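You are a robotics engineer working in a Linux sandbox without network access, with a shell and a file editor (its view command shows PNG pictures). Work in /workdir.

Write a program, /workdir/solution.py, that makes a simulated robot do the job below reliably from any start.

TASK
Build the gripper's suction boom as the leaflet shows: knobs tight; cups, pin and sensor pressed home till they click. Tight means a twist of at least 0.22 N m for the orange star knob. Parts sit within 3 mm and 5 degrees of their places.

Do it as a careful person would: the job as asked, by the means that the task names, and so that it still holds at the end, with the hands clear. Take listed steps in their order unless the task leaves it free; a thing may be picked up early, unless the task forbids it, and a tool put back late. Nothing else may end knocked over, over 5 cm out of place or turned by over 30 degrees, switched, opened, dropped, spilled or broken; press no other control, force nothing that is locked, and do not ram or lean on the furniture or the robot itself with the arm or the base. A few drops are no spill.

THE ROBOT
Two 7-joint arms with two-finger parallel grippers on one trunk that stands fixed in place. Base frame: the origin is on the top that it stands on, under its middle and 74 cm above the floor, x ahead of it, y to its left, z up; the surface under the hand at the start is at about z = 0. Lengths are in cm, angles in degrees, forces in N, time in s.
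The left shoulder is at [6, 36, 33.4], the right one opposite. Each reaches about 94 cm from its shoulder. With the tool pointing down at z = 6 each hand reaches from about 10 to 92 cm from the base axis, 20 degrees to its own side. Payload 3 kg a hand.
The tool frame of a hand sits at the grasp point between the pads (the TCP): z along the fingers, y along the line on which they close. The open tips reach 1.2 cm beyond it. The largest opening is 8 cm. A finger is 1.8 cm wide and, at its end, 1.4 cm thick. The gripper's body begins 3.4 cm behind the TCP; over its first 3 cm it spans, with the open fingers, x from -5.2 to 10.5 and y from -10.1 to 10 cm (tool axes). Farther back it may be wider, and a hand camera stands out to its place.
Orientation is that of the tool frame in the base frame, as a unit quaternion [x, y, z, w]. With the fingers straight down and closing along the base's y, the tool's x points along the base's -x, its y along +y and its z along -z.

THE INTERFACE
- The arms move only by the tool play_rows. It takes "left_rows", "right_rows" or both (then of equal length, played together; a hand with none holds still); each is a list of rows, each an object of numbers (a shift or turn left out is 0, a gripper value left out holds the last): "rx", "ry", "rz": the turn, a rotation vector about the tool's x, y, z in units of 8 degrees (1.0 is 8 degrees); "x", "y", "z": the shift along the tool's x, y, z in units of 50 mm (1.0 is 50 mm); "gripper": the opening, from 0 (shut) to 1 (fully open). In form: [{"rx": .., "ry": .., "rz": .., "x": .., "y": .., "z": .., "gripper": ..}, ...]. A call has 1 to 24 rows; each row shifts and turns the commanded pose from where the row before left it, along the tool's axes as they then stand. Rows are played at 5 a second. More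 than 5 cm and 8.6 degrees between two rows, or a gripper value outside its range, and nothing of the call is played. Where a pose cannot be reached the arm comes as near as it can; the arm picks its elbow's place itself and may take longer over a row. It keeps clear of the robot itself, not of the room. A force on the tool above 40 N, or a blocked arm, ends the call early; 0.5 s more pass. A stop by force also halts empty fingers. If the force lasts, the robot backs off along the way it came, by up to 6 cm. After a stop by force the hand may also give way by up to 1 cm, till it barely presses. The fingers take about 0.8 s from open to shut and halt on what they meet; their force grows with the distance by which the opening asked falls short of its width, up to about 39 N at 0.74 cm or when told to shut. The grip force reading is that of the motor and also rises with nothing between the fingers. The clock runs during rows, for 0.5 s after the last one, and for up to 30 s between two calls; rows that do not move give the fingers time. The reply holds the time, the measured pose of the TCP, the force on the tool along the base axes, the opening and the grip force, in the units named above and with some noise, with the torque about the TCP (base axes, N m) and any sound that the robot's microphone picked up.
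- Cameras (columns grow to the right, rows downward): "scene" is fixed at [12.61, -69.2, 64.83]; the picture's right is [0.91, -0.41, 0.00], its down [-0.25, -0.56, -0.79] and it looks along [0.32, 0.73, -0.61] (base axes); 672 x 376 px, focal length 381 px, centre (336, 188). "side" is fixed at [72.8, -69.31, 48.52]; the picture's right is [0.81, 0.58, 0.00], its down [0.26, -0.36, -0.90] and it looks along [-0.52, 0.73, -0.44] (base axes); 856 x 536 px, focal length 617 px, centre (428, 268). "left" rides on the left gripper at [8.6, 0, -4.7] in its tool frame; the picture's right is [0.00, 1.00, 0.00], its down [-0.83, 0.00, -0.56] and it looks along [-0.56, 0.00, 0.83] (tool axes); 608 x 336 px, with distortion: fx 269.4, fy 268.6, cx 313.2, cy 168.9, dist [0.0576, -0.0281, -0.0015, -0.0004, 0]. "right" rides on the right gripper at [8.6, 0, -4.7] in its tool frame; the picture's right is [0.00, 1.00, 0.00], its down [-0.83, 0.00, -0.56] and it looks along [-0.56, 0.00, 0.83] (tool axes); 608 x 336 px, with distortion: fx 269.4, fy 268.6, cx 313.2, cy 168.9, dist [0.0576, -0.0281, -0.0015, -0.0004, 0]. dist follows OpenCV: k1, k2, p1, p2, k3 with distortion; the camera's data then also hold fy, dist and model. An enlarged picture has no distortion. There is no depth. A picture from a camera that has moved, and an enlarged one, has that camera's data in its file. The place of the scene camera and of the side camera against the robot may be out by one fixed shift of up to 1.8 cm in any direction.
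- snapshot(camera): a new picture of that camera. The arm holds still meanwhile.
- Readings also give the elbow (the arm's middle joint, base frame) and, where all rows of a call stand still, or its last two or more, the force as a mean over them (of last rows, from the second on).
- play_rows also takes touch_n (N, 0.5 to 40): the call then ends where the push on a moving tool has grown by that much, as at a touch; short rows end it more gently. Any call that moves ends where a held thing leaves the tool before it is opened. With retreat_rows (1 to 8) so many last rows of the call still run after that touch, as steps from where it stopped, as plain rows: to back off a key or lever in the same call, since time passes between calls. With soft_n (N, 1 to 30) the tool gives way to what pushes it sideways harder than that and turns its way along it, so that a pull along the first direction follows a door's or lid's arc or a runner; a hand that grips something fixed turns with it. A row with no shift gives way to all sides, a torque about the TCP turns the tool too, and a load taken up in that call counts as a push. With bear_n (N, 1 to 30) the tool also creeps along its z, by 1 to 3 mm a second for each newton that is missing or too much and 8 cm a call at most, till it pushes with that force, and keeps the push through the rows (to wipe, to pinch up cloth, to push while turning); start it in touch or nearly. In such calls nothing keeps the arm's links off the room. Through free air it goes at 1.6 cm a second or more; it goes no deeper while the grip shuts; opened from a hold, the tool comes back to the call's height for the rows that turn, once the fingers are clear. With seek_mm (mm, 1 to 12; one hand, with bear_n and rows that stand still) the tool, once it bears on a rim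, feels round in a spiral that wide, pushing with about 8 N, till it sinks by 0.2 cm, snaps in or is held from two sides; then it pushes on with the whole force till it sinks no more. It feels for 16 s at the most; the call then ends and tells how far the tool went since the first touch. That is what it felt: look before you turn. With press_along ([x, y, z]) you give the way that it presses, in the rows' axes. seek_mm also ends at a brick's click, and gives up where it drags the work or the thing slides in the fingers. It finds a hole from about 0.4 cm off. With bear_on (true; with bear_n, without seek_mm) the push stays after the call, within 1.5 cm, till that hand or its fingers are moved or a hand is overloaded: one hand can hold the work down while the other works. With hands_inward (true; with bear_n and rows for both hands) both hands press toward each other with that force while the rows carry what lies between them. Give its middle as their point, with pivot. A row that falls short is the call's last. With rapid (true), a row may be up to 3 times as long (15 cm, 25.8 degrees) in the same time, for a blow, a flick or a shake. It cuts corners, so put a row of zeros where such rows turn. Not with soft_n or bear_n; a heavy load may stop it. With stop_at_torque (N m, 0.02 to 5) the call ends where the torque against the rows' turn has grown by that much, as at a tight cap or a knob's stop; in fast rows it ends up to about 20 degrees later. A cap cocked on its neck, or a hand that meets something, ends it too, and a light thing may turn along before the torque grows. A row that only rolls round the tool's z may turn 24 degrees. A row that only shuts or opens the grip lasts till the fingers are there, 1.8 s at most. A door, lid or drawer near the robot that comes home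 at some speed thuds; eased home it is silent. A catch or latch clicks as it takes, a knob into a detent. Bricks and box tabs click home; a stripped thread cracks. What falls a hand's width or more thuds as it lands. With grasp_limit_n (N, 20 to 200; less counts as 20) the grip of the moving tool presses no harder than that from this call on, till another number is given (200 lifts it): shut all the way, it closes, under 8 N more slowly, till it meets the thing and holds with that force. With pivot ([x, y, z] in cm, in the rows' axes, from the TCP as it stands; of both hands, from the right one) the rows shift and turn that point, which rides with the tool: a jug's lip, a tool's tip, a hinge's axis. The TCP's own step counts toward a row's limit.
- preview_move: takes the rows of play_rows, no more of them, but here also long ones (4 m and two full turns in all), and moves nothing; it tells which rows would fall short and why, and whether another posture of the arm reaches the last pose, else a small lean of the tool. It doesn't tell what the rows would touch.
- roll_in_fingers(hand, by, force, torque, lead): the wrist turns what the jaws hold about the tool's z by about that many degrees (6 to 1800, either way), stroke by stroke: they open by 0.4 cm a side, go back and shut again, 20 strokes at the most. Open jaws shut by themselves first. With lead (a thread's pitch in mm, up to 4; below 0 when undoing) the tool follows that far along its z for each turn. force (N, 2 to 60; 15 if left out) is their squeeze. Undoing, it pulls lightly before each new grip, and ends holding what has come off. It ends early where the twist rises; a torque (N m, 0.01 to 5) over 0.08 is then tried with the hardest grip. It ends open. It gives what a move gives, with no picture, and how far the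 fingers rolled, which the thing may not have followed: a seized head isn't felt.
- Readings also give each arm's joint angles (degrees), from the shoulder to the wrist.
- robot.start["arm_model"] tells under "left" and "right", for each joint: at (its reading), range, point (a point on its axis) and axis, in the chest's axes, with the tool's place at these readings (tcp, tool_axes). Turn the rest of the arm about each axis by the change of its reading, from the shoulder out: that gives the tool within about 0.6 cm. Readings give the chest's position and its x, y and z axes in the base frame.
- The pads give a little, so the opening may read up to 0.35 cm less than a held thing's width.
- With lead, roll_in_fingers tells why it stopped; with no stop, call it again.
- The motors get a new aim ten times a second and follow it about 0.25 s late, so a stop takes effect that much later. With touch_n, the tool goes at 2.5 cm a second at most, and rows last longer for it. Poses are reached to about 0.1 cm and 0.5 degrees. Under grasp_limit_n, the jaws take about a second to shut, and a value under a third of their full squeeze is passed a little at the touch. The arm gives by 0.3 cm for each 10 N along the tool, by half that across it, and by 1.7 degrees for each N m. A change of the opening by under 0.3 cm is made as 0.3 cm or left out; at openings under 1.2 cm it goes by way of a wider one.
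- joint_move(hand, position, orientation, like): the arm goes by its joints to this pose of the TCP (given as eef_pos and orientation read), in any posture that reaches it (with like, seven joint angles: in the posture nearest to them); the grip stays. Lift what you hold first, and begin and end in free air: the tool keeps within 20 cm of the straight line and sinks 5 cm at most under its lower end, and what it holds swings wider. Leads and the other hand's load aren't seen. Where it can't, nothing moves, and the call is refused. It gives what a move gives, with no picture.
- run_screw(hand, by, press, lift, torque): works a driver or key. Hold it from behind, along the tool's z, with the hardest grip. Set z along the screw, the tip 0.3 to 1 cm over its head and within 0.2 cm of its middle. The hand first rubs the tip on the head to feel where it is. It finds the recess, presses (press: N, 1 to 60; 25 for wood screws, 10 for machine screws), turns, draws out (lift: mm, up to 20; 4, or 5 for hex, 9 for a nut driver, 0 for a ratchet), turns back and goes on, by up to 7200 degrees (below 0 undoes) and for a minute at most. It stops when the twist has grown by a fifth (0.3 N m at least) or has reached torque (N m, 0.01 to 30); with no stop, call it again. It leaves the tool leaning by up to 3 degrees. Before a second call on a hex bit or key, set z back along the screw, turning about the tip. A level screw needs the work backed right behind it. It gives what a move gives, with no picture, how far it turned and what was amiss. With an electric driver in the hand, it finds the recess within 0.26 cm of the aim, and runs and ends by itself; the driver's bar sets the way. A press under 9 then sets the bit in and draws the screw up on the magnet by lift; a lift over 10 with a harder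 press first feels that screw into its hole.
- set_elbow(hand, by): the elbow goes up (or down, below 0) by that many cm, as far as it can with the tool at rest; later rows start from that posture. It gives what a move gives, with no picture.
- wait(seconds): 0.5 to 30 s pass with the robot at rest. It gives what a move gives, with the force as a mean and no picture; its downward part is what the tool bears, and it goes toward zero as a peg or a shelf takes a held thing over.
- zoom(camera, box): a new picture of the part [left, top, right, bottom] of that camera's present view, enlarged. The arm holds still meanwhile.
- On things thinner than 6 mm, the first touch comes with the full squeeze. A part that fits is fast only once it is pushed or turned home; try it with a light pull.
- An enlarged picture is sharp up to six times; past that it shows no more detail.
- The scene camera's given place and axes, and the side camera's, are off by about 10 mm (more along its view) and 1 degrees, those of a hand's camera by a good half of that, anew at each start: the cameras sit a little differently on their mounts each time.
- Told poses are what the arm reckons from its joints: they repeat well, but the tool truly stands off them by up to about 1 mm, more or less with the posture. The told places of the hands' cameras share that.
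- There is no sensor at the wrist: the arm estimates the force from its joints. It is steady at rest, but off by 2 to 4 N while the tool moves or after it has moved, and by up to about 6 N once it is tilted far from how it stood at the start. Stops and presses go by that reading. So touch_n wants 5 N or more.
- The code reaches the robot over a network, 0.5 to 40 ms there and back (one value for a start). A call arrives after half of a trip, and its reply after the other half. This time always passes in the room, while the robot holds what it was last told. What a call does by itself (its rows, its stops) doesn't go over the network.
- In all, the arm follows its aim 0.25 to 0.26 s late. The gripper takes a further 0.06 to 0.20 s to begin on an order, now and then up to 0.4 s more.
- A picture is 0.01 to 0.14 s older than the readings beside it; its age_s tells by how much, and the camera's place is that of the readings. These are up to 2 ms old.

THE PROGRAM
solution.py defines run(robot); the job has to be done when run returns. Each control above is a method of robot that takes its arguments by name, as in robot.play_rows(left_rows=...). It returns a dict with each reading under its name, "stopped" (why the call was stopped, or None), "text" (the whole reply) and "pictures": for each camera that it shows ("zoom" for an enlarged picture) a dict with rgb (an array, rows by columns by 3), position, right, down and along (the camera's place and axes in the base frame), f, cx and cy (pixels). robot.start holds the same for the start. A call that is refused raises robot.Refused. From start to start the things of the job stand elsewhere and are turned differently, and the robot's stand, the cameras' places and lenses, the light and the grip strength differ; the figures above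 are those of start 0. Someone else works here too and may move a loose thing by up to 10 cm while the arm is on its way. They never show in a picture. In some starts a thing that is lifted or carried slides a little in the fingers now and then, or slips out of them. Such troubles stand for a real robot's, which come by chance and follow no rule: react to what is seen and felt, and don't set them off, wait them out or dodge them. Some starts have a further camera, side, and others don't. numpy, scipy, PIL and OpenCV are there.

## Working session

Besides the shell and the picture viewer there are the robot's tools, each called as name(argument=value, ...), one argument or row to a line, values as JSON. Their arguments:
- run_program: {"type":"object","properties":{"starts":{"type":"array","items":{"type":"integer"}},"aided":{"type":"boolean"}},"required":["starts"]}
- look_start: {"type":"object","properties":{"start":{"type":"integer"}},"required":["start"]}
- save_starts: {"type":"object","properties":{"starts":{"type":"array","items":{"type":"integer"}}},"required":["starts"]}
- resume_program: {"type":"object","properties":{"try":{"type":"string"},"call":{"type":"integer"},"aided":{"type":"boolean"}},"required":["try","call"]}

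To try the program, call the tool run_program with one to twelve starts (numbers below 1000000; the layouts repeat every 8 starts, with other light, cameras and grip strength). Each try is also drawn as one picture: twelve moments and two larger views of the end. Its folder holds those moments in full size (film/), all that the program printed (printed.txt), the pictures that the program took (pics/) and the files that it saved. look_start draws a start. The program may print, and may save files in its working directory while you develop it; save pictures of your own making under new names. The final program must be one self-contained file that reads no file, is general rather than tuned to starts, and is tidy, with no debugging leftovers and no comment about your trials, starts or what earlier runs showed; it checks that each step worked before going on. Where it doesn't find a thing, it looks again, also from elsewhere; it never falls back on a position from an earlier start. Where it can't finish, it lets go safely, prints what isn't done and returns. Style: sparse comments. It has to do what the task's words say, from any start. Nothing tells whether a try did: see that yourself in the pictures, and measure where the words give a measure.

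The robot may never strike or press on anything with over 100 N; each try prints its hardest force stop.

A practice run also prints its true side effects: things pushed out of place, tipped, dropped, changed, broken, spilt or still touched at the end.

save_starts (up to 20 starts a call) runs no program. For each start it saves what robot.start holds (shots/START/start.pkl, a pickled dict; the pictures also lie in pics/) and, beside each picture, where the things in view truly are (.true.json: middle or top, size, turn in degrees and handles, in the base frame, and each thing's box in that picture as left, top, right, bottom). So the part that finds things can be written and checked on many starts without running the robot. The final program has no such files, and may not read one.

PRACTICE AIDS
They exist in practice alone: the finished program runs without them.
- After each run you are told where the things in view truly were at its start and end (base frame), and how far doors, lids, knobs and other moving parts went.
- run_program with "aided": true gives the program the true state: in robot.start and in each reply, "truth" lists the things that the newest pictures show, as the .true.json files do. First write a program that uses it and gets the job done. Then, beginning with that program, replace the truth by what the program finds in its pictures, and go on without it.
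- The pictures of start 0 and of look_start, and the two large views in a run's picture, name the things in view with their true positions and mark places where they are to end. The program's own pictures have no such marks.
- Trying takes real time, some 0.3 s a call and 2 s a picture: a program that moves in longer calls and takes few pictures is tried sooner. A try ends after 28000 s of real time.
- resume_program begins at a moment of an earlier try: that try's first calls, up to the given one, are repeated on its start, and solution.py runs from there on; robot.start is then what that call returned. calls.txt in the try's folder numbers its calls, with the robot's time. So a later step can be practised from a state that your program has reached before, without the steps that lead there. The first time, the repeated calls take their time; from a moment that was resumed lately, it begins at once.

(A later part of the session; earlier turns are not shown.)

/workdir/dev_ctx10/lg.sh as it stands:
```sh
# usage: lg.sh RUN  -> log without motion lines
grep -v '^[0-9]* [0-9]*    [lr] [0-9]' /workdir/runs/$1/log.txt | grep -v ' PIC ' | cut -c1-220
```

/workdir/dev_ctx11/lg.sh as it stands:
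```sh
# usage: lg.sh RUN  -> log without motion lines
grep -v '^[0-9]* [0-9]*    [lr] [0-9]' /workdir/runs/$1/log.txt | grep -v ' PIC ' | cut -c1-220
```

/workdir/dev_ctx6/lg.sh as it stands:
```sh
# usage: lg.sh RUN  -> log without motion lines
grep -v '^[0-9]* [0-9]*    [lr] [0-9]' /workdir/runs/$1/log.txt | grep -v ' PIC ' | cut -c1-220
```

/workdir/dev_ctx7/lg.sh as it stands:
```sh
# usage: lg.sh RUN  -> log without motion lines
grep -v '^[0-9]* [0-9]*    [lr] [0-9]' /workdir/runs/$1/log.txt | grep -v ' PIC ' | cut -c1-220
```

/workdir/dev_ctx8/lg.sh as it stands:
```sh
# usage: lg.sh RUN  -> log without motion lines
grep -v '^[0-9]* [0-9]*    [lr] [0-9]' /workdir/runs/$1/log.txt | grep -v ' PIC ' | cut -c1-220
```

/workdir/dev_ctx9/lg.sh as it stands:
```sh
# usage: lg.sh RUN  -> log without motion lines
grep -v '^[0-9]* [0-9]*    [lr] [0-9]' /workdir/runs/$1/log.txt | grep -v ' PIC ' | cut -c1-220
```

```bash
cd /workdir; cat dev/p4_world.py
```

```text
# ---------------------------------------------------------------- what is where

COLOURS = {'block': 'red', 'cup': 'blue', 'knob': 'orange', 'spring': 'yellow', 'arm': 'black', 'sensor': 'steel', 'pin': 'steel'}
COUNTS = {'arm': 3, 'block': 1, 'knob': 4, 'spring': 3, 'cup': 3, 'sensor': 1, 'pin': 1}
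SYMMETRY = {'arm': 360, 'block': 360, 'knob': 60}
RODS = ('sensor', 'pin')
DULL = ('steel', 'black')
LONG = ('arm', 'block', *RODS)
SPIGOT = 1.1
NEAREST_FENCE, FENCE_FROM_BOOM, ELBOW_RADIUS = 55, 64, 9


def on_table(shift, turn):
    return shift, shift, 0, 0, 0, turn


def move(things, motion):
    for thing in things:
        thing.pose = motion @ thing.pose


def neighbours(thing, others, reach):
    """How many of the others are of the thing's kind and within reach of it."""
    return sum(other.kind == thing.kind and math.dist(thing.middle(), other.middle()) < reach for other in others)


def best_views(pictures, thing, count=3):
    """The pictures that show most of the thing, those from straight above first."""
    def worth(picture):
        eye = picture.camera[:3, 3] - thing.middle()
        return picture.shows(thing.points(2.5), []).mean() * (eye[2] / np.linalg.norm(eye)) ** 2

    return sorted(pictures, key=worth, reverse=True)[:count] if len(pictures) > count else pictures


def merit(result):
    return (result.edge + 0.4 * result.colour) * min(1, result.length / 16)


def best_fit(guesses, pictures, others, spread, finalists=2, possible=bool):
    """Fits each group of things in guesses, and gives the possible group that matches best with its fit."""
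    pictures = best_views(pictures, guesses[0][0])

    def run(groups, **effort):
        results = [(group, fit(group, pictures, others, spread, **effort)) for group in groups]
        for group, result in results:
            move(group, result.motion)
        return sorted(results, key=lambda item: (not possible(item[0][0]), -merit(item[1])))

    if len(guesses) > finalists:
        guesses = [group for group, _ in run(guesses, rounds=5, tries=120)[:finalists]]
    return run(guesses)[0]


def faint(edge, colour):
    """Whether too little shows of a thing; a clear outline makes up for a colour that glare has washed out."""
    return colour + 1.5 * edge < 0.6


def convincing(kind, result, strictness=1.0):
    least = {'pin': 0.11, 'sensor': 0.15, 'arm': 0.15, 'spring': 0.17}.get(kind, 0.22)
    return result.edge > least * strictness and not faint(result.edge, result.colour) and result.length > 2


def yaw_spread(thing, turn):
    return turn if thing.kind in SYMMETRY or lean(thing.pose) > 3 else 0


def both_ways(things):
    middle = frame(*things[0].middle())
    return [things, [thing.at(middle @ frame(yaw=180) @ inverse(middle) @ thing.pose) for thing in things]]


def variants(thing):
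    """The thing, and the turns of it that look much the same."""
    symmetry = SYMMETRY.get(thing.kind) if upright(thing) else None
    if symmetry == 360:
        return both_ways([thing.at(thing.pose)])
    return [[thing.at(thing.pose @ frame(yaw=yaw))] for yaw in ((0, symmetry / 2) if symmetry else (0,))]


def calibrate(hand, pictures, boom):
    """Finds how the hand's camera truly sits, and the boom's pose, from the holes in the boom's top; tells how many fit."""
    holes = np.array([(0, v, 7.0) for v in HOLES])
    spots = [dark_spots(p, 0.7 * p.f / (p.camera[2, 3] - 7) * abs(p.camera[2, 2])) for p in pictures]
    start, mount = boom.pose, hand.told_mount
    slack = np.array([1, 1, 1.5, 1, 1, 1, 5, 5, 5])

    def place(x):
        hand.mount, boom.pose = mount @ twist(x[:6]), start @ frame(x[6], x[7], 0, x[8])

    def misses(x, pairs):
        place(x)
        errors = [(p.project(carried(boom.pose, holes[k])) - at).ravel() * (p.camera[2, 3] - 7) / p.f
                  for p, (k, at) in zip(pictures, pairs)]
        return np.concatenate([*errors, 0.05 * x / slack])

    def settle(x):
        for tolerance in (1.2, 0.6, 0.25):
            place(x)
            pairs = []
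            for picture, found in zip(pictures, spots):
                apart = np.linalg.norm(picture.on_level(found, 7)[:, None] - carried(boom.pose, holes), axis=2)
                near = apart.min(1) < tolerance
                pairs.append((apart.argmin(1)[near], found[near]))
            x = least_squares(misses, x, args=(pairs,), loss='soft_l1', f_scale=0.04).x
        matched = (np.hypot(*misses(x, pairs)[:-9].reshape(-1, 2).T) < 0.08).sum()
        return matched - ((x / slack) ** 2).sum(), x

    starts = [np.insert(np.zeros(7), k, shift) for k in (0, 6) for shift in product((0, -1.1, 1.1), repeat=2)]
    matched, x = max(map(settle, starts), key=lambda result: result[0])
    place(x)
    return matched


class World:
    def __init__(self, hands):
        self.hands = hands
        self.fixed = [Thing('base', frame(*hand.shoulder[:2])) for hand in hands] + [Thing('pole', frame())]
        self.set_fence(max(NEAREST_FENCE, hands[0].pose[1, 3] + 14))
        self.loose, self.fitted, self.homes, self.phantoms = [], [], [], []
        self.boom = self.leaflet = self.rack = None

    def set_fence(self, y):
        self.fence = Thing('fence', frame(30, y))
        self.hands[0].elbow_limit = y - ELBOW_RADIUS

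    def things(self, *left_out):
        return [thing for thing in self.fixed + self.fitted + self.loose if thing not in left_out]

    def around(self, *left_out):
        return Obstacles([*self.things(*left_out), *self.phantoms, self.fence])

    def find_boom(self, pictures):
        def capped(boom):
            """How well the ends' colours bear out this way round."""
            return sum(sample(picture.colour(colour), picture.project(points)[None]).mean() for picture in pictures
                       for colour, points in Template(picture, [boom], self.fixed).colours if colour in ('orange', 'black'))

        for _, pose in sightings(Thing('boom', frame()), 'grey', pictures, self.fixed, range(-90, 90, 2), 0.35)[:3]:
            found = [best_fit([group], pictures, self.fixed, on_table(1.2, 1.5)) for group in both_ways([Thing('boom', pose)])]
            (boom,), result = max(found, key=lambda item: capped(*item[0]))
            log('boom', xyy(boom.pose), result[1:], [capped(*f[0]) for f in found])
            if result.edge > 0.12 and result.colour > 0.55:
                self.boom = boom
                self.fixed.append(boom)
                self.set_fence(boom.pose[1, 3] + FENCE_FROM_BOOM)
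                return

    def find_leaflet(self, pictures):
        sheet = np.mgrid[0:1, -19:20:38 / 7, 1.5:29:3].reshape(3, -1).T
        border = np.array([*((0, v, z) for v in (-23, 23) for z in range(1, 30, 3)), *((-2, v, -1) for v in range(-20, 21, 2))])
        poses = np.array([frame(x, y, 0.3, yaw, 30) for x, y, yaw in product(range(35, 71), range(-40, 51, 3), range(-40, 41, 4))])
        greys = [np.where(picture.silhouette([*picture.fingers, *self.fixed], 1), np.nan, picture.colour('grey')) for picture in pictures]

        def share(points, poses):
            points = points @ poses[:, :3, :3].transpose(0, 2, 1) + poses[:, None, :3, 3]
            values = np.hstack([sample(grey, picture.project(points), np.nan) for picture, grey in zip(pictures, greys)])
            return np.nansum(values, 1) / (np.isfinite(values).sum(1) + 20)

        scores, guesses = np.hstack([share(sheet, some) - share(border, some) for some in np.array_split(poses, 30)]), []
        for pose in poses[np.argsort(-scores)[:100]]:
            if len(guesses) < 4 and all(gap(pose, other.pose) > 3 for other, in guesses):
                guesses.append([Thing('leaflet', pose)])
        if scores.max() > 0.4:
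            (leaflet,), result = best_fit(guesses, pictures, self.fixed, on_table(1.2, 3))
            log('leaflet', xyy(leaflet.pose), result[1:], scores.max())
            if result.edge > 0.25 and result.colour > 0.55:
                self.leaflet = leaflet
                self.fixed.append(leaflet)

    def find_rack(self, pictures):
        for _, pose in sightings(Thing('sensor', frame(z=0.5)), 'orange', pictures, self.things(), [0], 0.1)[:3]:
            guesses = []
            for yaw in range(0, 360, 45):
                rack = shifted(pose, z=-0.5) @ frame(yaw=yaw) @ frame(-3)
                guesses.append([Thing('sensor', pose), Thing('pin', rack @ frame(-3, 0, 0.5)), Thing('rack', rack)])
            (sensor, pin, rack), result = best_fit(guesses, pictures, self.things(), on_table(0.8, 15))
            log('rack', xyy(rack.pose), result[1:])
            if result.edge > 0.12 and result.colour > 0.55:
                self.rack = rack
                self.fixed.append(rack)
                self.loose += [sensor, pin]
                self.homes += [thing.at(shifted(home.pose)) for thing in (sensor, pin) for home in (sensor, pin)]
                return

    def in_bounds(self, thing):
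        """Whether the thing is on the table and not behind the leaflet."""
        u, v, _ = carried(inverse(self.boom.pose), thing.middle())
        behind, aside, _ = carried(inverse(self.leaflet.pose), thing.middle())
        return -35 < u < 44 and -60 < v < 56.5 and (behind < 0 or abs(aside) > 24)

    def missing(self):
        """The kind of each part that is not accounted for."""
        return list((Counter(COUNTS) - Counter(thing.kind for thing in self.loose + self.fitted)).elements())

    def forget_gone(self, picture):
        """Drops the loose things that are not where the picture should show them, and tells whether there were any."""
        known = list(self.loose)
        for thing in known:
            template = Template(picture, [thing], self.things(thing))
            whole = sum(map(len, paint(thing.pieces, template.grain).values()))
            if thing.kind not in RODS and template.count > 0.5 * whole and faint(*template.match(np.eye(4)[None], 1))[0]:
                log('GONE', thing.kind, xyy(thing.pose))
                self.loose.remove(thing)
        return self.loose != known

    def find_standing(self, pictures):
        """Finds the parts that stand upright on the table or on their strip."""
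        for kind in ('block', 'cup', 'knob', 'spring', 'arm'):
            symmetry = SYMMETRY.get(kind, 0)
            rest = Thing(kind, frame(z=0.8 * (kind == 'cup')))
            yaws = range(0, 360, 10) if symmetry == 360 else [0]
            for score, pose in sightings(rest, COLOURS[kind], pictures, self.things(), yaws, 0.25)[:10]:
                guess = Thing(kind, pose)
                if distance(self.things(), guess.middle()) < 0.3 or not self.in_bounds(guess):
                    continue
                guesses = variants(guess)
                (thing,), result = best_fit(guesses, pictures, self.things(), on_table(0.9, 12 * bool(symmetry)))
                sound = distance(self.things(), thing.points()).min() > -0.7
                log(kind, xyy(thing.pose), round(score, 2), np.round(result[1:], 2), sound)
                if result.edge > 0.25 and not faint(result.edge, result.colour) and sound:
                    self.loose.append(thing)

    def is_new(self, thing):
        return self.in_bounds(thing) and not neighbours(thing, self.loose + self.fitted, 1.6)

    def has_room(self, part):
        """Whether the part can be there without going through the table or another thing."""
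        points = part.points(0.4)
        spigot = SPIGOT * (part.kind in RODS and upright(part))
        inside = distance(self.things(part), points[points[:, 2] >= points[:, 2].min() + spigot], 0.0) < -0.3
        return points[:, 2].min() > -0.25 and inside.mean() < 0.04

    def settled(self, part):
        """The part raised until it just lies on what is under it."""
        points, others = part.points(0.4), self.things(part)
        for lift in np.arange(max(0, -points[:, 2].min()), 7, 0.2):
            if distance(others, points + lift * UP, 0.0).min() > -0.15:
                return part.moved(frame(z=lift))
        return part

    def propped(self, part):
        """The lying part as it would rest on what is under it; a rod tips so as to lie low."""
        pitches = sorted(range(-40, 41, 8), key=abs) if part.kind in RODS else [0]
        return min((self.settled(tipped(part, (0, pitch, 0))) for pitch in pitches), key=lambda thing: thing.middle()[2])

    def stood(self, rod):
        """The upright rod set down on what is under it, or into the hole there."""
        blocks = [thing.pose for thing in self.fitted if thing.kind == 'block']
        holes = [home.pose for home in self.homes] + [block @ frame(u) for block in blocks for u in (-5, 5)]
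        in_hole = any(math.dist(rod.pose[:2, 3], hole[:2, 3]) < 0.5 for hole in holes)
        column = rod.pose[:3, 3] + np.outer(np.arange(2, -2, -0.05), UP)
        top = column[distance(self.things(rod), column) < 0.02, 2].max(initial=0)
        return rod.moved(frame(z=max(0, top - SPIGOT * in_hole) - rod.pose[2, 3]))

    def leads(self, kind, pictures):
        """Where the pictures suggest that a missing part is, on the table, on the boom or in a seat; best first."""
        colour = COLOURS[kind]
        alike = {'steel', 'grey', 'black'} if colour in DULL else {colour}
        high = [Thing('', thing.pose, pieces) for thing in self.things()
                if (pieces := tuple(piece for piece in thing.pieces
                                    if piece.colour in alike or thing.pose[2, 3] + piece.z1 > 8.4))]

        def likely(guess):
            foot = np.r_[guess.middle()[:2], guess.points()[:, 2].min()]
            return self.is_new(guess) and (foot[2] < 6 or distance([self.boom, *self.fitted], foot, 4.0) < 3)

        patches, guesses = [], [place.at(place.pose) for place in self.homes + self.phantoms if place.kind == kind]
        for level, known in ((0, self.things()), (7, high)):
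            for rest in rests(kind):
                yaws = range(0, 360, 12) if kind in LONG or lean(rest.pose) > 3 else [0]
                found = sightings(rest.moved(frame(z=level)), colour, pictures, known, yaws, 0.12)[:12]
                patches += [(score - level / 70, rest.at(pose)) for score, pose in found]
            if kind in RODS:
                standing = (Thing(kind, pose) for pose in posts(pictures, self.things(), level))
                guesses += map(self.stood, islice(filter(likely, standing), 4))
        chosen = []
        for _, guess in sorted(patches, key=lambda patch: -patch[0]):
            if neighbours(guess, chosen, 3) < len(RESTS[kind]) and likely(guess):
                chosen.append(guess)
        results = []
        for guess in filter(self.is_new, guesses + chosen[:12]):
            spread = on_table(0.5, yaw_spread(guess, 10))
            result = fit([guess], best_views(pictures, guess), self.things(), spread, rounds=6, tries=150)
            move([guess], result.motion)
            if convincing(kind, result, 0.5) and self.is_new(guess):
                colourless = not paint(guess.pieces, 1.0)
                results.append((merit(result._replace(colour=0.5) if colourless else result), guess))
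        log('LEADS', kind, [(round(s, 2), g.middle().round(1).tolist(), round(lean(g.pose))) for s, g in sorted(results, key=lambda r: -r[0])[:6]])
        return [guess for _, guess in sorted(results, key=lambda result: -result[0])]

    def recognise(self, lead, pictures):
        """The part as close pictures show it near the lead, however it lies, and the fit."""
        others, (x, y, _), foot = self.things(lead), lead.middle(), lead.points()[:, 2].min()
        guesses = [lead.moved(frame(z=lift)) for lift in ((0, 0.7) if upright(lead) and foot > 5 else (0,))]
        ahead = lead.pose[:2, 0 if lead.kind in SYMMETRY else 2]
        heading = math.degrees(math.atan2(ahead[1], ahead[0]))
        for kind in RODS if lead.kind in RODS else [lead.kind]:
            for rest in rests(kind):
                turns = (0, 180) if kind in LONG else range(0, 360, 45) if lean(rest.pose) > 3 else (0, 30)
                for turn in turns:
                    lying = rest.moved(frame(x, y, 0, heading + turn))
                    raised = self.propped(lying.moved(frame(z=5 * (foot > 5))))
                    guesses += [lying, raised] if gap(lying.pose, raised.pose) > 0.1 else [lying]
        spread = on_table(0.6, 8 if lead.kind in LONG else 18)
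        (found,), result = best_fit([[guess] for guess in guesses], pictures, others, spread, 4, self.has_room)
        if found.kind in RODS and upright(found):
            found = self.stood(found)
        propped = not upright(found) and found.middle()[2] > nearest_rest(found)[2].middle()[2] + 0.15
        if propped or not self.has_room(found) or not convincing(found.kind, result, 1.4):
            turns = [*np.eye(3) * 18, *np.eye(3) * -18, *np.eye(3)[:2] * 42, *np.eye(3)[:2] * -42]
            guesses = [[self.settled(tipped(found, turn))] for turn in turns]
            (askew,), free = best_fit(guesses, pictures, others, (0.4, 0.4, 0.4, 14, 14, 14), 3, self.has_room)
            log('ASKEW', xyy(askew.pose), np.round(free[1:], 2), self.has_room(askew))
            if self.has_room(askew) and (free.edge > (1.15 if propped else 1.5) * result.edge or not self.has_room(found)):
                found, result = askew, free
        log('RECOGNISE', found.kind, found.middle(), xyy(found.pose)[3:], np.round(result[1:], 2))
        return found, result
```

```bash
cd /workdir; cat dev/p1_geom.py; cat dev/t_common.py; cat dev/dbg.py
```

```text
"""Builds the suction boom: arms and block on the studs, then knobs, springs, cups, sensor and pin.

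Lengths are in cm and angles in degrees. Poses are 4 x 4 matrices in the base frame.
"""
import heapq
import math
from collections import Counter, namedtuple
from contextlib import suppress
from functools import cached_property, lru_cache
from itertools import islice, product, repeat

import cv2
import numpy as np
from scipy.optimize import least_squares
from scipy.spatial import ConvexHull
from scipy.spatial.transform import Rotation


class Trouble(Exception):
    """A step did not work out."""


class Stuck(Trouble):
    """No way was found to get at a part."""


class OutOfReach(Trouble):
    """The arm could not follow a move in the posture that it had."""


# ---------------------------------------------------------------- poses

def frame(x=0.0, y=0.0, z=0.0, yaw=0.0, pitch=0.0):
    a, b = math.radians(yaw), math.radians(pitch)
    ca, sa, cb, sb = math.cos(a), math.sin(a), math.cos(b), math.sin(b)
    return np.array([[ca * cb, -sa, ca * sb, x], [sa * cb, ca, sa * sb, y], [-sb, 0, cb, z], [0, 0, 0, 1.0]])


def pose_of(position, axes):
    pose = np.eye(4)
    pose[:3, :3], pose[:3, 3] = axes, position
    return pose


def twist(delta):
    """The pose of a shift and a rotation vector."""
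    return pose_of(delta[:3], Rotation.from_rotvec(delta[3:], degrees=True).as_matrix())


def inverse(pose):
    return pose_of(-pose[:3, :3].T @ pose[:3, 3], pose[:3, :3].T)


def carried(pose, points):
    return np.asarray(points, float) @ pose[:3, :3].T + pose[:3, 3]


def shifted(pose, x=0.0, y=0.0, z=0.0):
    return frame(x, y, z) @ pose


def turn_between(a, b):
    return Rotation.from_matrix(a[:3, :3].T @ b[:3, :3]).as_rotvec(degrees=True)


def gap(a, b):
    return float(np.linalg.norm(a[:3, 3] - b[:3, 3]))


def levelled(tool):
    """The upright frame at the tool whose y lies along the closing line."""
    return frame(*tool[:3, 3], math.degrees(math.atan2(-tool[0, 1], tool[1, 1])))


def lean(pose):
    """Angle between the pose's z axis and the vertical line."""
    return math.degrees(math.acos(min(1.0, abs(pose[2, 2]))))


def angle(a, b):
    return math.degrees(math.acos(np.clip(np.dot(a, b), -1, 1)))


def wrap(degrees):
    return (degrees + 180) % 360 - 180


DOWN = frame(pitch=180)
UP = np.array([0, 0, 1.0])


# ---------------------------------------------------------------- shapes

# An upright prism with half sides hu and hv, grown by a radius that runs from r0 to r1.
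Piece = namedtuple('Piece', 'u v z0 z1 hu hv r0 r1 lobes colour')


def box(u0, u1, v0, v1, z0, z1, colour=None):
    return Piece((u0 + u1) / 2, (v0 + v1) / 2, z0, z1, (u1 - u0) / 2, (v1 - v0) / 2, 0, 0, 0, colour)


def rod(r0, r1, z0, z1, colour=None, u=0, v=0, lobes=0):
    return Piece(u, v, z0, z1, 0, 0, r0, r1, lobes, colour)


def hole(radius, z, u=0, v=0):
    return rod(radius, radius, z, z, None, u, v)


def saddle(u0, u1, colour):
    return (box(u0, u1, -1.8, 1.8, 1.8, 3.0, colour), box(-2.8, -2.1, -1.8, 1.8, 0, 1.8, colour),
            box(2.1, 2.8, -1.8, 1.8, 0, 1.8, colour), hole(0.52, 3.0))


PITCH = 2.75
HOLES = [k * PITCH for k in range(-8, 9) if k % 4 != 2]
STUDS = [6 * PITCH, 2 * PITCH, -2 * PITCH, -6 * PITCH]
SHAPES = {
    'boom': (box(-2, 2, -23.5, 23.5, 3, 7, 'grey'), box(-2, 2, 23.5, 24.3, 3, 7, 'orange'),
             box(-3.4, 3.4, -24.5, -23.5, 1.6, 8.4, 'black'),
             *(box(-3, 3, v - 1.6, v + 1.6, 0, 5.3, 'blue') for v in (-21, 21)),
             *(box(-5, 5, v - 1.3, v + 1.3, 0, 0.8, 'blue') for v in (-21, 21)),
             *(rod(0.4, 0.4, 7, 9, v=v) for v in STUDS), *(hole(0.35, 7, v=v) for v in HOLES)),
    'leaflet': (box(0, 0.4, -21, 21, 0, 30, 'grey'),),
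    'rack': (box(-5, 5, -1.6, 1.6, 0, 1.6, 'grey'), box(-1.1, 1.1, -3.8, 3.8, 0, 0.4, 'grey')),
    'strip': (box(-1.5, 1.5, -5, 5, 0, 0.8),),
    'arm': (*saddle(-2.8, 6.55, 'black'), rod(0.6, 0.6, 3, 6.25, u=5), rod(0.38, 0.28, 6.25, 7.25, 'yellow', u=5),
            box(6.55, 7.33, -0.45, 0.45, 2.0, 2.8)),
    'block': (*saddle(-6.4, 6.4, 'red'), hole(0.6, 3.0, u=-5), hole(0.75, 3.0, u=5),
              box(-3.45, -2.35, -1.15, 1.15, 3.0, 3.0, 'grey'), box(2.35, 3.45, -1.4, 1.4, 3.0, 3.0, 'grey')),
    'knob': (rod(0.89, 0.89, 0.06, 1.18, 'orange'), rod(1.56, 1.56, 1.18, 2.35, 'orange', lobes=0.14), hole(0.4, 0.06)),
    'spring': (rod(1.0, 1.0, 0.04, 3.26, 'yellow'), hole(0.65, 0.04), hole(0.65, 3.26)),
    'cup': (rod(1.11, 1.11, 0.05, 1.5, 'steel'), rod(1.1, 2.08, 1.5, 2.1, 'blue'), rod(2.08, 2.08, 2.1, 2.31, 'blue'),
            rod(2.08, 1.42, 2.31, 2.75, 'blue'), rod(1.42, 1.42, 2.75, 2.94, 'blue'), rod(1.42, 2.5, 2.94, 4.06, 'blue')),
    'pin': (rod(0.5, 0.5, 0, 1.1), rod(1.0, 1.0, 1.1, 1.58), rod(0.7, 0.7, 1.58, 8.8), rod(0.7, 0.3, 8.8, 10.1)),
    # The flanks of the lying pin mirror the table, so it looks thinner than it is.
    'lying pin': (rod(0.42, 0.42, 0, 1.1, 'steel'), rod(0.95, 0.95, 1.1, 1.58, 'steel'), rod(0.54, 0.54, 1.58, 8.6, 'steel'),
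                  rod(0.54, 0.1, 8.6, 10.1, 'steel')),
    'sensor': (rod(0.63, 0.63, 0, 1.1), rod(1.08, 1.08, 1.1, 1.64), rod(0.9, 0.9, 1.64, 7.03, 'steel'),
               rod(0.85, 0.85, 7.03, 8.0, 'orange')),
    'base': (rod(10, 9, 0, 6), rod(8, 8, 6, 20), rod(8, 13, 20, 26), rod(13, 13, 26, 42)),
    'pole': (rod(6, 6, 0, 70),),
    'fence': (box(-40, 45, 0, 0.1, 0, 90),),
}


FINGER = (box(-0.9, 0.9, 0, 1.4, -1.0, 1.2), box(-1.0, 1.0, 0.8, 2.1, -1.9, -1.0), box(-1.05, 1.05, 1.0, 2.6, -3.4, -1.9))
BODY = (box(-1.6, 1.6, -10.2, 10.2, -5, -3.4), box(-2.1, 2.1, -10.4, 10.4, -7.5, -5),
        box(-3.2, 3.2, -10.4, 10.4, -10.5, -7.5), box(-5.9, -3.6, -1.6, 1.6, -9, -4.5),
        box(7, 11.2, -2.2, 2.2, -8.6, -4.5), box(9, 10.7, -2.2, 2.2, -4.5, -3.5),
        box(2, 7.3, -1, 1, -10, -6.5), rod(5.5, 5.5, -26, -10.5))
WRIST_HOUSING = (rod(7, 11, -6, -2), rod(11, 11, -2, 5))
FOREARM_TUBE = (rod(7.5, 7.5, 0, 30),)


def radius_at(piece, z, u, v):
    share = np.clip((z - piece.z0) / max(piece.z1 - piece.z0, 1e-6), 0, 1)
    radius = piece.r0 + (piece.r1 - piece.r0) * share
    return radius + piece.lobes * np.cos(6 * np.arctan2(v, u)) if piece.lobes else radius


def outside(a, b):
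    return np.hypot(np.maximum(a, 0), np.maximum(b, 0)) + np.minimum(np.maximum(a, b), 0)


def piece_distance(piece, points):
    u, v, z = points[..., 0] - piece.u, points[..., 1] - piece.v, points[..., 2]
    flat = outside(np.abs(u) - piece.hu, np.abs(v) - piece.hv) - radius_at(piece, z, u, v)
    return outside(flat, np.maximum(piece.z0 - z, z - piece.z1))


def rim(piece, z, spacing):
    """Points round the piece at height z, and the outline's direction at each."""
    if piece.hu:
        corners = np.array([[1, 1], [-1, 1], [-1, -1], [1, -1], [1, 1]]) * (piece.hu, piece.hv)
        flat, along = [], []
        for a, b in zip(corners, corners[1:]):
            count = math.ceil(np.linalg.norm(b - a) / spacing)
            flat.append(a + np.outer(np.arange(count) + 0.5, b - a) / count)
            along.append(np.tile(b - a, (count, 1)))
        flat, along = np.vstack(flat), np.vstack(along)
    else:
        angles = np.linspace(0, 2 * np.pi, max(8, math.ceil(7 * max(piece.r0, piece.r1) / spacing)), endpoint=False)
        flat = np.c_[np.cos(angles), np.sin(angles)]
        flat = flat * np.reshape(radius_at(piece, z, *flat.T), (-1, 1))
        along = np.roll(flat, -1, 0) - np.roll(flat, 1, 0)
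    level = np.zeros(len(flat))
    return np.c_[flat + (piece.u, piece.v), level + z], np.c_[along, level]


@lru_cache(None)
def skin(piece, spacing):
    """Points all over the piece's surface."""
    reach = max(piece.r0, piece.r1)
    us, vs, zs = (np.linspace(-half, half, math.ceil(2 * half / spacing) + 1)
                  for half in (piece.hu + reach, piece.hv + reach, (piece.z1 - piece.z0) / 2))
    face = np.stack(np.meshgrid(us + piece.u, vs + piece.v, (piece.z0, piece.z1)), -1).reshape(-1, 3)
    walls = [rim(piece, z + (piece.z0 + piece.z1) / 2, spacing)[0] for z in zs]
    return np.vstack([face[piece_distance(piece, face) < 1e-6], *walls])


@lru_cache(None)
def surface(pieces, spacing):
    return np.vstack([skin(piece, spacing) for piece in pieces])


@lru_cache(None)
def bounds(pieces):
    points = surface(pieces, 1.0)
    return points.min(0) - 0.1, points.max(0) + 0.1


def solid_distance(pieces, points):
    return np.min([piece_distance(piece, points) for piece in pieces if piece.z1 > piece.z0], 0)


class Thing:
    def __init__(self, kind, pose, pieces=None, marks=None):
        self.kind, self.pose, self.marks = kind, pose, marks
        self.pieces = pieces or SHAPES[kind]

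    def at(self, pose):
        return Thing(self.kind, pose, self.pieces, self.marks)

    def moved(self, motion):
        return self.at(motion @ self.pose)

    def points(self, spacing=0.6):
        return carried(self.pose, surface(self.pieces, spacing))

    def middle(self):
        return carried(self.pose, surface(self.pieces, 0.6).mean(0))


# How a part can come to lie: its turn about u and about v, and how many turns of the wrist would stand it up again.
RESTS = {'arm': ((0, 0, 0), (90, 0, 1), (-90, 0, 1)), 'block': ((0, 0, 0), (90, 0, 1), (-90, 0, 1), (180, 0, 2)),
         'knob': ((0, 0, 0), (58, 0, 1), (90, 0, 2), (180, 0, 3)), 'spring': ((0, 0, 0), (0, 90, 1)),
         'cup': ((0, 0, 0), (0, 66, 1), (0, 180, 2)), 'pin': ((0, 92.5, 1),), 'sensor': ((0, 92.1, 1),)}


def grounded(thing):
    """The thing shifted so that it lies on the table with its middle over the origin."""
    return thing.at(shifted(thing.pose, *-thing.middle()[:2], -thing.points(0.3)[:, 2].min()))


@lru_cache(None)
def rests(kind):
    return [grounded(Thing(kind, twist((0, 0, 0, u, v, 0)), SHAPES.get('lying ' + kind))) for u, v, _ in RESTS[kind]]


def upright(thing):
    return thing.pose[2, 2] > 0.999


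def heading_of(pose):
    """The direction in which a part points: that of its axis where it lies, else that of its u."""
    x, y = pose[:2, 2 if lean(pose) > 33 else 0]
    return math.degrees(math.atan2(y, x))


def tipped(thing, turn):
    """The thing turned about its middle by a rotation vector whose x lies along its heading."""
    middle = frame(*thing.middle(), heading_of(thing.pose))
    return thing.moved(middle @ twist(np.r_[0, 0, 0, turn]) @ inverse(middle))


def nearest_rest(thing):
    """The angle by which the thing is off its nearest way of lying, that one's turns to stand, and the thing lying so."""
    up = thing.pose[2, :3] * (1, 1, np.sign(thing.pose[2, 2]) if thing.kind == 'spring' else 1)

    def off(rest):
        rest_up = rest.pose[2, :3]
        return angle(up, rest_up) if thing.kind in ('arm', 'block') else abs(angle(up, UP) - angle(rest_up, UP))

    rest, (_, _, turns) = min(zip(rests(thing.kind), RESTS[thing.kind]), key=lambda pair: off(pair[0]))
    return off(rest), turns, rest.moved(frame(*thing.middle()[:2], 0, heading_of(thing.pose) - heading_of(rest.pose)))


def fingers(tool, opening):
    return [Thing('finger', tool @ frame(yaw=yaw) @ frame(0, opening / 2), FINGER) for yaw in (0, 180)]


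def distance(things, points, cap=3.0):
    """Signed distance from each point to the nearest of the things, up to cap."""
    flat = points.reshape(-1, 3)
    result = np.full(len(flat), cap)
    for thing in things:
        low, high = bounds(thing.pieces)
        local = carried(inverse(thing.pose), flat)
        near = np.flatnonzero(((local > low - cap) & (local < high + cap)).all(1))
        if len(near):
            result[near] = np.minimum(result[near], solid_distance(thing.pieces, local[near]))
    return result.reshape(points.shape[:-1])


def extent(things):
    return max(np.ptp(bounds(thing.pieces), axis=0).max() for thing in things)


FAR = 2.5


@lru_cache(None)
def field(pieces):
    """A grid of distances round the pieces: its corner, step and values, and the corners of the pieces' hull."""
    low, high = bounds(pieces)
    step = float(np.prod(high - low + 2 * FAR) / 1.5e6) ** (1 / 3)
    axes = [np.arange(a - FAR, b + FAR + step, step, dtype=np.float32) for a, b in zip(low, high)]
    slabs = (np.stack(np.meshgrid(x, *axes[1:], indexing='ij'), -1)[0] for x in axes[0])
    values = np.array([np.minimum(solid_distance(pieces, slab), FAR).astype(np.float16) for slab in slabs])
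    points = surface(pieces, 1.5)
    return low - FAR, step, values, points[ConvexHull(points).vertices]


class Obstacles:
    """Points on the things that a hand and its load have to keep clear of."""

    def __init__(self, things):
        self.things = things
        cloud = np.vstack([thing.points(0.5 if extent([thing]) < 25 or thing.kind == 'boom' else 1.2) for thing in things])
        self.cloud = np.ascontiguousarray(cloud[np.argsort(cloud[:, 1])].T, np.float32)

    def spare(self, pieces, poses, table=FAR):
        """The least distance between the pieces at any of the poses and the things, or the table if it is that near."""
        corner, step, values, hull = field(pieces)
        poses = np.asarray(poses, np.float32)
        hull = (hull @ poses[:, :3, :3].transpose(0, 2, 1) + poses[:, None, :3, 3]).reshape(-1, 3)
        low, high = hull.min(0) - FAR, hull.max(0) + FAR
        near = self.cloud[:, slice(*np.searchsorted(self.cloud[1], (low[1], high[1])))]
        near = near[:, (near[0] > low[0]) & (near[0] < high[0]) & (near[2] > low[2]) & (near[2] < high[2])]
        local = poses[:, :3, :3].transpose(0, 2, 1) @ (near - poses[:, :3, 3:])
        cells = ((local - np.float32(corner[:, None])) / np.float32(step) + 0.5).astype(np.int32)
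        cells = np.ravel_multi_index(cells.transpose(1, 0, 2), values.shape, mode='clip')
        return float(values.take(cells).min(initial=low[2] + FAR if low[2] + FAR < table else FAR))

    def beside(self, part, poses):
        """The least distance between the things and a part that moves on the table."""
        return self.spare(part.pieces, poses, -1)

    def room(self, poses, opening):
        """The least distance that the hand has to spare at these poses, less a margin."""
        poses = np.asarray(poses)
        tips = np.vstack([poses @ finger.pose for finger in fingers(np.eye(4), opening)])
        least = self.spare(FINGER, tips, 0.2) - 0.15
        return least if least < 0 else min(least, self.spare(BODY, poses) - 0.45)
import sys,pickle,glob,json,time
exec(open('dev/p1_geom.py').read()); exec(open('dev/p2_vision.py').read())
sys.path.insert(0,'dev')
from mont import mont
np.set_printoptions(precision=3,suppress=True,linewidth=170)
CAM_AX = np.array([[0, 1., 0], [-0.8266, 0, -0.5627], [-0.5627, 0, 0.8266]]).T
U,_,V=np.linalg.svd(CAM_AX); MOUNT=pose_of([8.58,0,-4.72],U@V)
class H:
    def __init__(s,m): s.mount=m
X=np.load('tmp/D0.npy'); H0={'left':H(MOUNT@twist(X[:6])),'right':H(MOUNT@twist(X[6:12]))}
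def old(f,hand=None):
    p=pickle.load(open(f,'rb')); h=p['hand']
    C=np.c_[p['right'],p['down'],p['along']]; U,_,V=np.linalg.svd(C); C=U@V
    return Picture(p,hand or H0[h],pose_of(p['last'][h+'_eef_pos'],C@MOUNT[:3,:3].T),p['last'][h+'_opening'])
def draw(pic,things,others=(),z=2,col=(255,0,255),im=None):
    if im is None: im=cv2.resize((255*(pic.rgb[:,:,::-1]/255.)**.75).astype(np.uint8),None,fx=z,fy=z,interpolation=cv2.INTER_CUBIC)
    for th in things:
        t=Template(pic,[th],[o for o in [*things,*others] if o is not th])
        for u in pic.project(t.edges): cv2.circle(im,tuple(int(x) for x in ((u+.5)*z-.5)*16),20,col,-1,cv2.LINE_AA,4)
    return im
def xyy(T): return np.r_[T[:3,3],np.degrees(np.arctan2(T[1,0],T[0,0]))]
def load(f,hand=None):
    d=pickle.load(open(f,'rb')); d['rgb']=cv2.imdecode(d['png'],1)[:,:,::-1].copy()
    p=Picture(d,hand or H(d['mount']),d['tool'],d['opening']); p.d=d; p.name=f; p.truth=d['truth']; return p
def bgr(p): return p.rgb[:,:,::-1].copy()
exec(open('dev/p3_motion.py').read()); exec(open('dev/p4_world.py').read())
VERB=[1]
def log(*a):
    if VERB[0]: print(*a)
KN={'black cup arm':'arm','yellow stem spring':'spring','red locator block':'block','blue bellows cup':'cup','tall locating pin':'pin','orange-tipped sensor':'sensor','orange star knob':'knob'}
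def true_things(pics):
    T={}
    for p in pics:
        for t in p.truth:
            k=KN.get(t['name'])
            if not k: continue
            x,y,_=t['centre']; yaw=t['yaw']+90
            P=frame(x,y,t['foot_top_z'][0],yaw+(30 if k=='knob' else 0))@frame(-2.3 if k=='arm' else 0)
            T[(k,round(x),round(y))]=Thing(k,P)
    return list(T.values())
import re
def nums(s): return [float(x) for x in re.search(r'\[([^\]]*)\]',s).group(1).split()]
class W(World):
    def __init__(s,run,pics,skip=()):
        L=open('runs/%s/log.txt'%run).read().split('\n')
        b=[float(x) for x in re.findall(r'\[([^\]]*)\]',[l for l in L if ' CAL ' in l][-1])[-1].split()]
        lf=nums([l for l in L if ' leaflet [' in l][-1]); rk=nums([l for l in L if ' rack [' in l][-1])
        s.boom=Thing('boom',frame(*b[:4])); s.leaflet=Thing('leaflet',frame(*lf[:4],30)); s.rack=Thing('rack',frame(*rk[:4]))
        s.fixed=[s.boom,s.leaflet,s.rack,Thing('pole',frame()),Thing('base',frame(6,36)),Thing('base',frame(6,-36))]
        s.fixed+=[Thing('strip',frame(*nums(l)[:2])) for l in L if ' cup [' in l and l.split()[2]=='cup' and l.endswith('True')]
        s.fitted=[];s.loose=[];s.blanks=[];s.phantoms=[];s.homes=[Thing(k,s.rack.pose@frame(u,0,.5)) for k in RODS for u in(-3,3)]; T={}
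        for p in pics:
            for t in p.truth or []:
                k=KN.get(t['name'])
                if k and k not in skip and t['tilt']<3:
                    x,y,_=t['centre']
                    T[k,round(x),round(y)]=Thing(k,frame(x,y,t['foot_top_z'][0],t['yaw']+90+30*(k=='knob'))@frame(-2.3*(k=='arm')))
        for t in T.values(): (s.fitted if t.pose[2,3]>4 else s.loose).append(t)
def pics_before(run,call,n):
    return [load(f) for f in [f for f in sorted(glob.glob('runs/%s/p[0-9]*.pkl'%run)) if int(f[-8:-4])<=call][-n:]]

# ---- dev only
import pickle, time, traceback
np.set_printoptions(precision=2, suppress=True, linewidth=200)
LOG = open('log.txt', 'w')
class Spy:
    def __init__(s, robot):
        s.r = robot; s.start = robot.start; s.Refused = robot.Refused; s.n = 0; s.clock = 0; s.truth = None; s.said = {}
    def __getattr__(s, name):
        def f(**k):
            try:
                r = getattr(s.r, name)(**k)
            except s.r.Refused as e:
                s.n += 1
                log('REFUSED', name, e); raise
            s.n += 1
            s.clock = r.get('clock', s.clock)
            if 'truth' in r and name in ('zoom', 'snapshot'):
                T = r['truth']; s.truth = T['things'] if isinstance(T, dict) else T
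            if name == 'preview_move':
                if 'fall short' in r['text']: log('  preview', ' '.join(r['text'].split())[:170])
            elif 'left_eef_pos' in r:
                h = 'left' if 'left_rows' in k or k.get('hand') == 'left' else 'right'
                extra = {a: v for a, v in r.items() if not a.startswith(('left_', 'right_', 'chest', 'left joints', 'right joints', 'stopped', 'stops so', 'head pan')) and a not in ('text', 'truth', 'pictures', 'clock')}
                extra = {a: v for a, v in extra.items() if s.said.get(a) != v or a == 'heard'}; s.said.update(extra)
                R = Rotation.from_quat(r[h + '_orientation']).as_matrix()
                log('  ', h[0], len(k.get(h + '_rows', [])), {a: v for a, v in k.items() if 'rows' not in a and name != 'joint_move'} or ('JM' if name == 'joint_move' else ''), r[h + '_eef_pos'], 'yaw %.0f lean %.0f' % (np.degrees(np.arctan2(-R[0, 1], R[1, 1])), np.degrees(np.arccos(min(1, -R[2, 2])))), 'F', r[h + '_wrist_force'], 'Tz', r[h + '_torque'][2], 'op', r[h + '_opening'], r[h + '_grip_force'], 'E', np.round(r[h + '_elbow']).astype(int), 'sw %.0f q3 %.0f' % (swivel(h, r), r[h + '_joint angles'][2]),
                    (r['stopped'] or '').replace('the force on the tool changed by as much as was asked', 'TOUCH').split('; the comm')[0][:200], extra or '')
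            return r
        return f
SPY = []
def swivel(h, r):
    S = np.array([6, 36 if h == 'left' else -36, 33.4]); u = np.array(r[h + '_eef_pos']) - 20.7 * Rotation.from_quat(r[h + '_orientation']).as_matrix()[:, 2] - S
    u /= np.linalg.norm(u); side = np.cross((0, 0, 1), u); side /= np.linalg.norm(side); e = r[h + '_elbow'] - S
    return np.degrees(np.arctan2(e @ side, e @ np.cross(u, side)))
def log(*a):
    print('%d %.0f' % (SPY[0].n, SPY[0].clock) if SPY else '', *a, file=LOG, flush=True)
def dump(x):
    def plain(v):
        if isinstance(v, Thing): return ('T', v.kind, v.pose, [tuple(q) for q in v.pieces])
        return [plain(w) for w in v] if isinstance(v, (list, tuple)) else v
    name = 'd%04d.pkl' % SPY[0].n
    pickle.dump(plain(x), open(name, 'wb')); return name
def xyy(T):
    return np.r_[T[:3, 3], np.degrees(np.arctan2(T[1, 0], T[0, 0])), np.degrees(np.arccos(np.clip(T[2, 2], -1, 1)))]
_picture = Hand.picture
def picture(self, *a, **k):
    p = _picture(self, *a, **k)
    ok, png = cv2.imencode('.png', p.rgb[:, :, ::-1])
    p.name = 'p%04d' % SPY[0].n
    p.truth = SPY[0].truth
    pickle.dump(dict(png=png, f=p.f, cx=p.centre[0], cy=p.centre[1], side=self.side, tool=p.tool, opening=self.opening, mount=self.mount, told=self.told_mount, truth=SPY[0].truth, load=None if self.load is None else (self.load.kind, self.load.pose)), open(p.name + '.pkl', 'wb'))
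    log('PIC', p.name, self.side, 'f %.0f' % p.f)
    return p
Hand.picture = picture
KN = {'black cup arm': 'arm', 'yellow stem spring': 'spring', 'red locator block': 'block', 'blue bellows cup': 'cup', 'tall locating pin': 'pin', 'orange-tipped sensor': 'sensor', 'orange star knob': 'knob'}
MID = {'arm': (2.3, 0, 3.65), 'block': (0, 0, 1.5), 'knob': (0, 0, 1.2), 'spring': (0, 0, 1.65), 'cup': (0, 0, 2.05), 'pin': (0, 0, 5.05), 'sensor': (0, 0, 4.05)}
def check_truth(thing, picture):
    T = [t for t in getattr(picture, 'truth', None) or [] if KN.get(t['name']) == thing.kind]
    if T:
        m = carried(thing.pose, MID[thing.kind])
        t = min(T, key=lambda t: np.linalg.norm(m - t['centre']))
        sy = SYMMETRY.get(thing.kind)
        log('    truth err', m - t['centre'], 'yaw %.1f' % ((xyy(thing.pose)[3] - t['yaw'] - 90 - 30 * (sy == 60) + sy / 2) % sy - sy / 2) if sy else '', 'tilt', t['tilt'], 'vs %.1f' % xyy(thing.pose)[4])
_run = run
def run(robot):
    robot = Spy(robot); SPY.append(robot)
    t0 = time.process_time()
    _run(robot)
    log('END', time.process_time() - t0)
```

```bash
cd /workdir; sh dev/lg.sh 041_start57 | grep -n -i "cup" | head -60 | cut -c1-200
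```

```text
8:80 103 cup [ 37.97 -11.93   0.8    0.     0.  ] 0.91 [ 0.56  0.98 94.5 ] True
9:80 103 cup [ 38.   -19.93   0.8    0.     0.  ] 0.91 [  0.45   0.96 124.74] True
10:80 103 cup [38.03 -4.09  0.8   0.    0.  ] 0.87 [ 0.57  0.99 84.6 ] True
382:1279 1956 EXAMINE cup [ 38.   -19.93   0.8    0.     0.  ] -> [ 38.04 -19.98   0.8    0.     0.  ] [ 0.77  1.   17.64]
384:1280 1956 PLAN cup right mount 1.3 [ 0.   2.5  4.1 60.  12.   0.   0.   0. ] mount 0 lean 12 12 [0. 0. 1.] [30.08 34.62 11.6  45.02  0.  ]
388:1288 1967 NOTE cup [-0.02 -0.01  0.  ] [ 0.17  0.78 63.54]
390:1295 1978 HOLD cup [ 0.64  0.81 72.  ] [-0.02  0.    0.  ] [-0.08  0.09  0.  ] [ 0.64  0.81 72.  ]
392:1297 1984 HEIGHT cup 0 0.17
393:1306 1995 CONFIRM cup [-0.05  0.03  0.08] [ 0.34  0.49 70.02]
397:1314 2004 EXAMINE cup [ 37.97 -11.93   0.8    0.     0.  ] -> [ 38.01 -11.98   0.8    0.     0.  ] [ 0.79  1.   17.64]
399:1315 2004 PLAN cup right mount 0.41 [ 0.   2.5  4.1 90.   0.   0.   0.   0. ] mount 0 lean 0 0 [0. 0. 1.] [20.04 12.6  11.6  28.71  0.  ]
403:1323 2015 NOTE cup [-0.02  0.13  0.  ] [ 0.3   0.83 53.82]
405:1329 2024 HOLD cup [ 0.54  0.72 72.  ] [-0.06  0.01  0.03] [-0.18  0.34  0.  ] [ 0.55  0.72 72.  ]
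407:1331 2028 HEIGHT cup 0 0.72
408:1340 2040 CONFIRM cup [-0.03 -0.    0.06] [ 0.42  0.87 52.02]
412:1348 2045 EXAMINE cup [38.03 -4.09  0.8   0.    0.  ] -> [38.  -4.   0.8  0.   0. ] [ 0.74  0.99 17.64]
414:1349 2045 PLAN cup right mount 0.14 [  0.    2.5   4.1 135.    0.    0.    0.    0. ] mount 0 lean 0 0 [0. 0. 1.] [ 30.     1.49  11.6  -30.6    0.  ]
418:1357 2056 NOTE cup [-0.07  0.07  0.  ] [ 0.25  0.71 56.52]
422:1368 2067 LEADS cup [(0.66, [32.5, 8.4, 2.0], 66), (0.45, [32.4, 7.5, 2.4], 0), (0.39, [33.2, 5.2, 9.0], 66), (0.38, [33.2, 5.2, 9.0], 66), (0.38, [33.2, 5.2, 9.0], 66)]
423:1374 2075 RECOGNISE cup [32.48  8.39  2.04] [-171.66   66.  ] [  0.37   0.94 194.22]
425:1374 2075 ENTER cup [32.48  8.39  2.04] None False
427:1387 2107 EXAMINE cup [  34.7     8.72    1.05 -171.66   66.  ] -> [  34.59    8.68    1.05 -171.67   66.  ] [ 0.4   0.96 93.96]
429:1388 2107 PLAN cup left stage 20.37 [0.   0.   4.16 0.   0.   0.   0.   0.04] carry [   0.     -0.      2.2  -127.28    0.   -127.28] lean 24 24 [0. 0. 1.] [ 37.39  56.03   1.05 180.    66.  ]
433:1396 2122 NOTE cup [0.02 0.01 0.  ] [ 0.05  0.72 20.7 ]
435:1413 2151 RECOGNISE cup [35.18 55.2   2.04] [-168.28   66.  ] [  0.33   0.97 193.14]
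437:1413 2151 ENTER cup [35.18 55.2   2.04] None False
438:1419 2173 EXAMINE cup [  37.37   55.66    1.05 -168.28   66.  ] -> [  37.39   55.65    1.05 -168.5    66.  ] [ 0.35  0.97 93.06]
440:1420 2173 PLAN cup left stage 4.7 [0.  0.  5.  0.  0.  0.  0.  0.2] carry [  0.     0.     3.8  158.93   0.    84.5 ] lean 10 57 [0. 0. 1.] [  39.11   56.     -0.03 -150.      1.  ]
444:1428 2190 NOTE cup [-0.06 -0.02  0.  ] [0.03 0.92 7.74]
446:1445 2216 RECOGNISE cup [39.22 55.96  2.41] [-155.24    0.  ] [ 0.46  1.   62.1 ]
448:1445 2216 ENTER cup [39.22 55.96  2.41] None False
453:1460 2245 EXAMINE cup [  39.22   55.96   -0.05 -155.24    0.  ] -> [  39.27   56.04   -0.05 -155.24    0.  ] [ 0.8   0.99 17.64]
455:1461 2245 PLAN cup left mount 0.03 [  0.    2.5   4.1 135.    0.    0.    0.    0. ] mount 0 lean 0 0 [0. 0. 1.] [ 29.98   1.49  11.6  119.33   0.  ]
459:1474 2263 TROUBLE the cup was not gripped
460:1482 2272 RECOGNISE cup [39.28 56.04  2.41] [-16.19   0.  ] [ 0.49  1.   62.1 ]
462:1482 2272 ENTER cup [39.28 56.04  2.41] None False
468:1501 2308 EXAMINE cup [ 39.28  56.04  -0.05 -16.19   0.  ] -> [ 39.28  56.05  -0.05 -16.19   0.  ] [ 0.81  1.   17.64]
470:1502 2308 PLAN cup left mount 0.09 [ 0.   2.5  4.1 30.   0.   0.   0.   0. ] mount 0 lean 0 0 [0. 0. 1.] [  29.97    1.51   11.6  -135.68    0.  ]
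474:1515 2325 TROUBLE the cup was not gripped
475:1523 2331 RECOGNISE cup [39.32 56.11  2.41] [16.56  0.  ] [ 0.51  1.   62.46]
477:1523 2331 ENTER cup [39.32 56.11  2.41] None False
482:1539 2362 EXAMINE cup [39.32 56.11 -0.05 16.56  0.  ] -> [39.3  56.12 -0.05 16.56  0.  ] [ 0.82  0.99 17.64]
484:1540 2362 PLAN cup left mount 0.1 [  0.    2.5   4.1 300.    0.    0.    0.    0. ] mount 0 lean 0 0 [0. 0. 1.] [ 29.96   1.49  11.6  -45.71   0.  ]
488:1553 2379 TROUBLE the cup was not gripped
489:1561 2388 RECOGNISE cup [39.34 56.09  2.41] [-16.2   0. ] [ 0.55  1.   62.64]
491:1561 2388 ENTER cup [39.34 56.09  2.41] None False
497:1579 2421 EXAMINE cup [ 39.34  56.09  -0.05 -16.2    0.  ] -> [ 39.35  56.11  -0.05 -16.2    0.  ] [ 0.8   1.   17.64]
499:1580 2421 PLAN cup left mount 0.18 [ 0.   2.5  4.1 60.   0.   0.   0.   0. ] mount 0 lean 0 0 [0. 0. 1.] [  29.97    1.49   11.6  -165.65    0.  ]
503:1593 2439 TROUBLE the cup was not gripped
504:1602 2451 RECOGNISE cup [39.26 56.05  2.41] [-9.1  0. ] [ 0.46  1.   62.46]
506:1602 2451 ENTER cup [39.26 56.05  2.41] None False
511:1618 2481 EXAMINE cup [39.26 56.05 -0.05 -9.1   0.  ] -> [39.35 56.3  -0.05 -9.1   0.  ] [ 0.81  0.99 17.64]
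513:1619 2481 PLAN cup left mount 0.18 [  0.    2.5   4.1 300.    0.    0.    0.    0. ] mount 0 lean 0 0 [0. 0. 1.] [ 29.99   1.49  11.6  -45.58   0.  ]
517:1632 2501 TROUBLE the cup was not gripped
518:1641 2513 RECOGNISE cup [39.25 56.07  2.41] [32.12  0.  ] [ 0.47  1.   62.82]
520:1641 2513 ENTER cup [39.25 56.07  2.41] None False
524:1655 2541 EXAMINE cup [39.25 56.07 -0.05 32.12  0.  ] -> [39.37 56.3  -0.05 32.12  0.  ] [ 0.81  0.99 17.64]
526:1656 2541 PLAN cup left mount 0.28 [  0.    2.5   4.1 225.    0.    0.    0.    0. ] mount 0 lean 0 0 [0. 0. 1.] [29.97  1.5  11.6  29.39  0.  ]
530:1669 2561 TROUBLE the cup was not gripped
531:1677 2573 RECOGNISE cup [39.28 56.17  2.41] [-6.17  0.  ] [ 0.5   1.   61.92]
```

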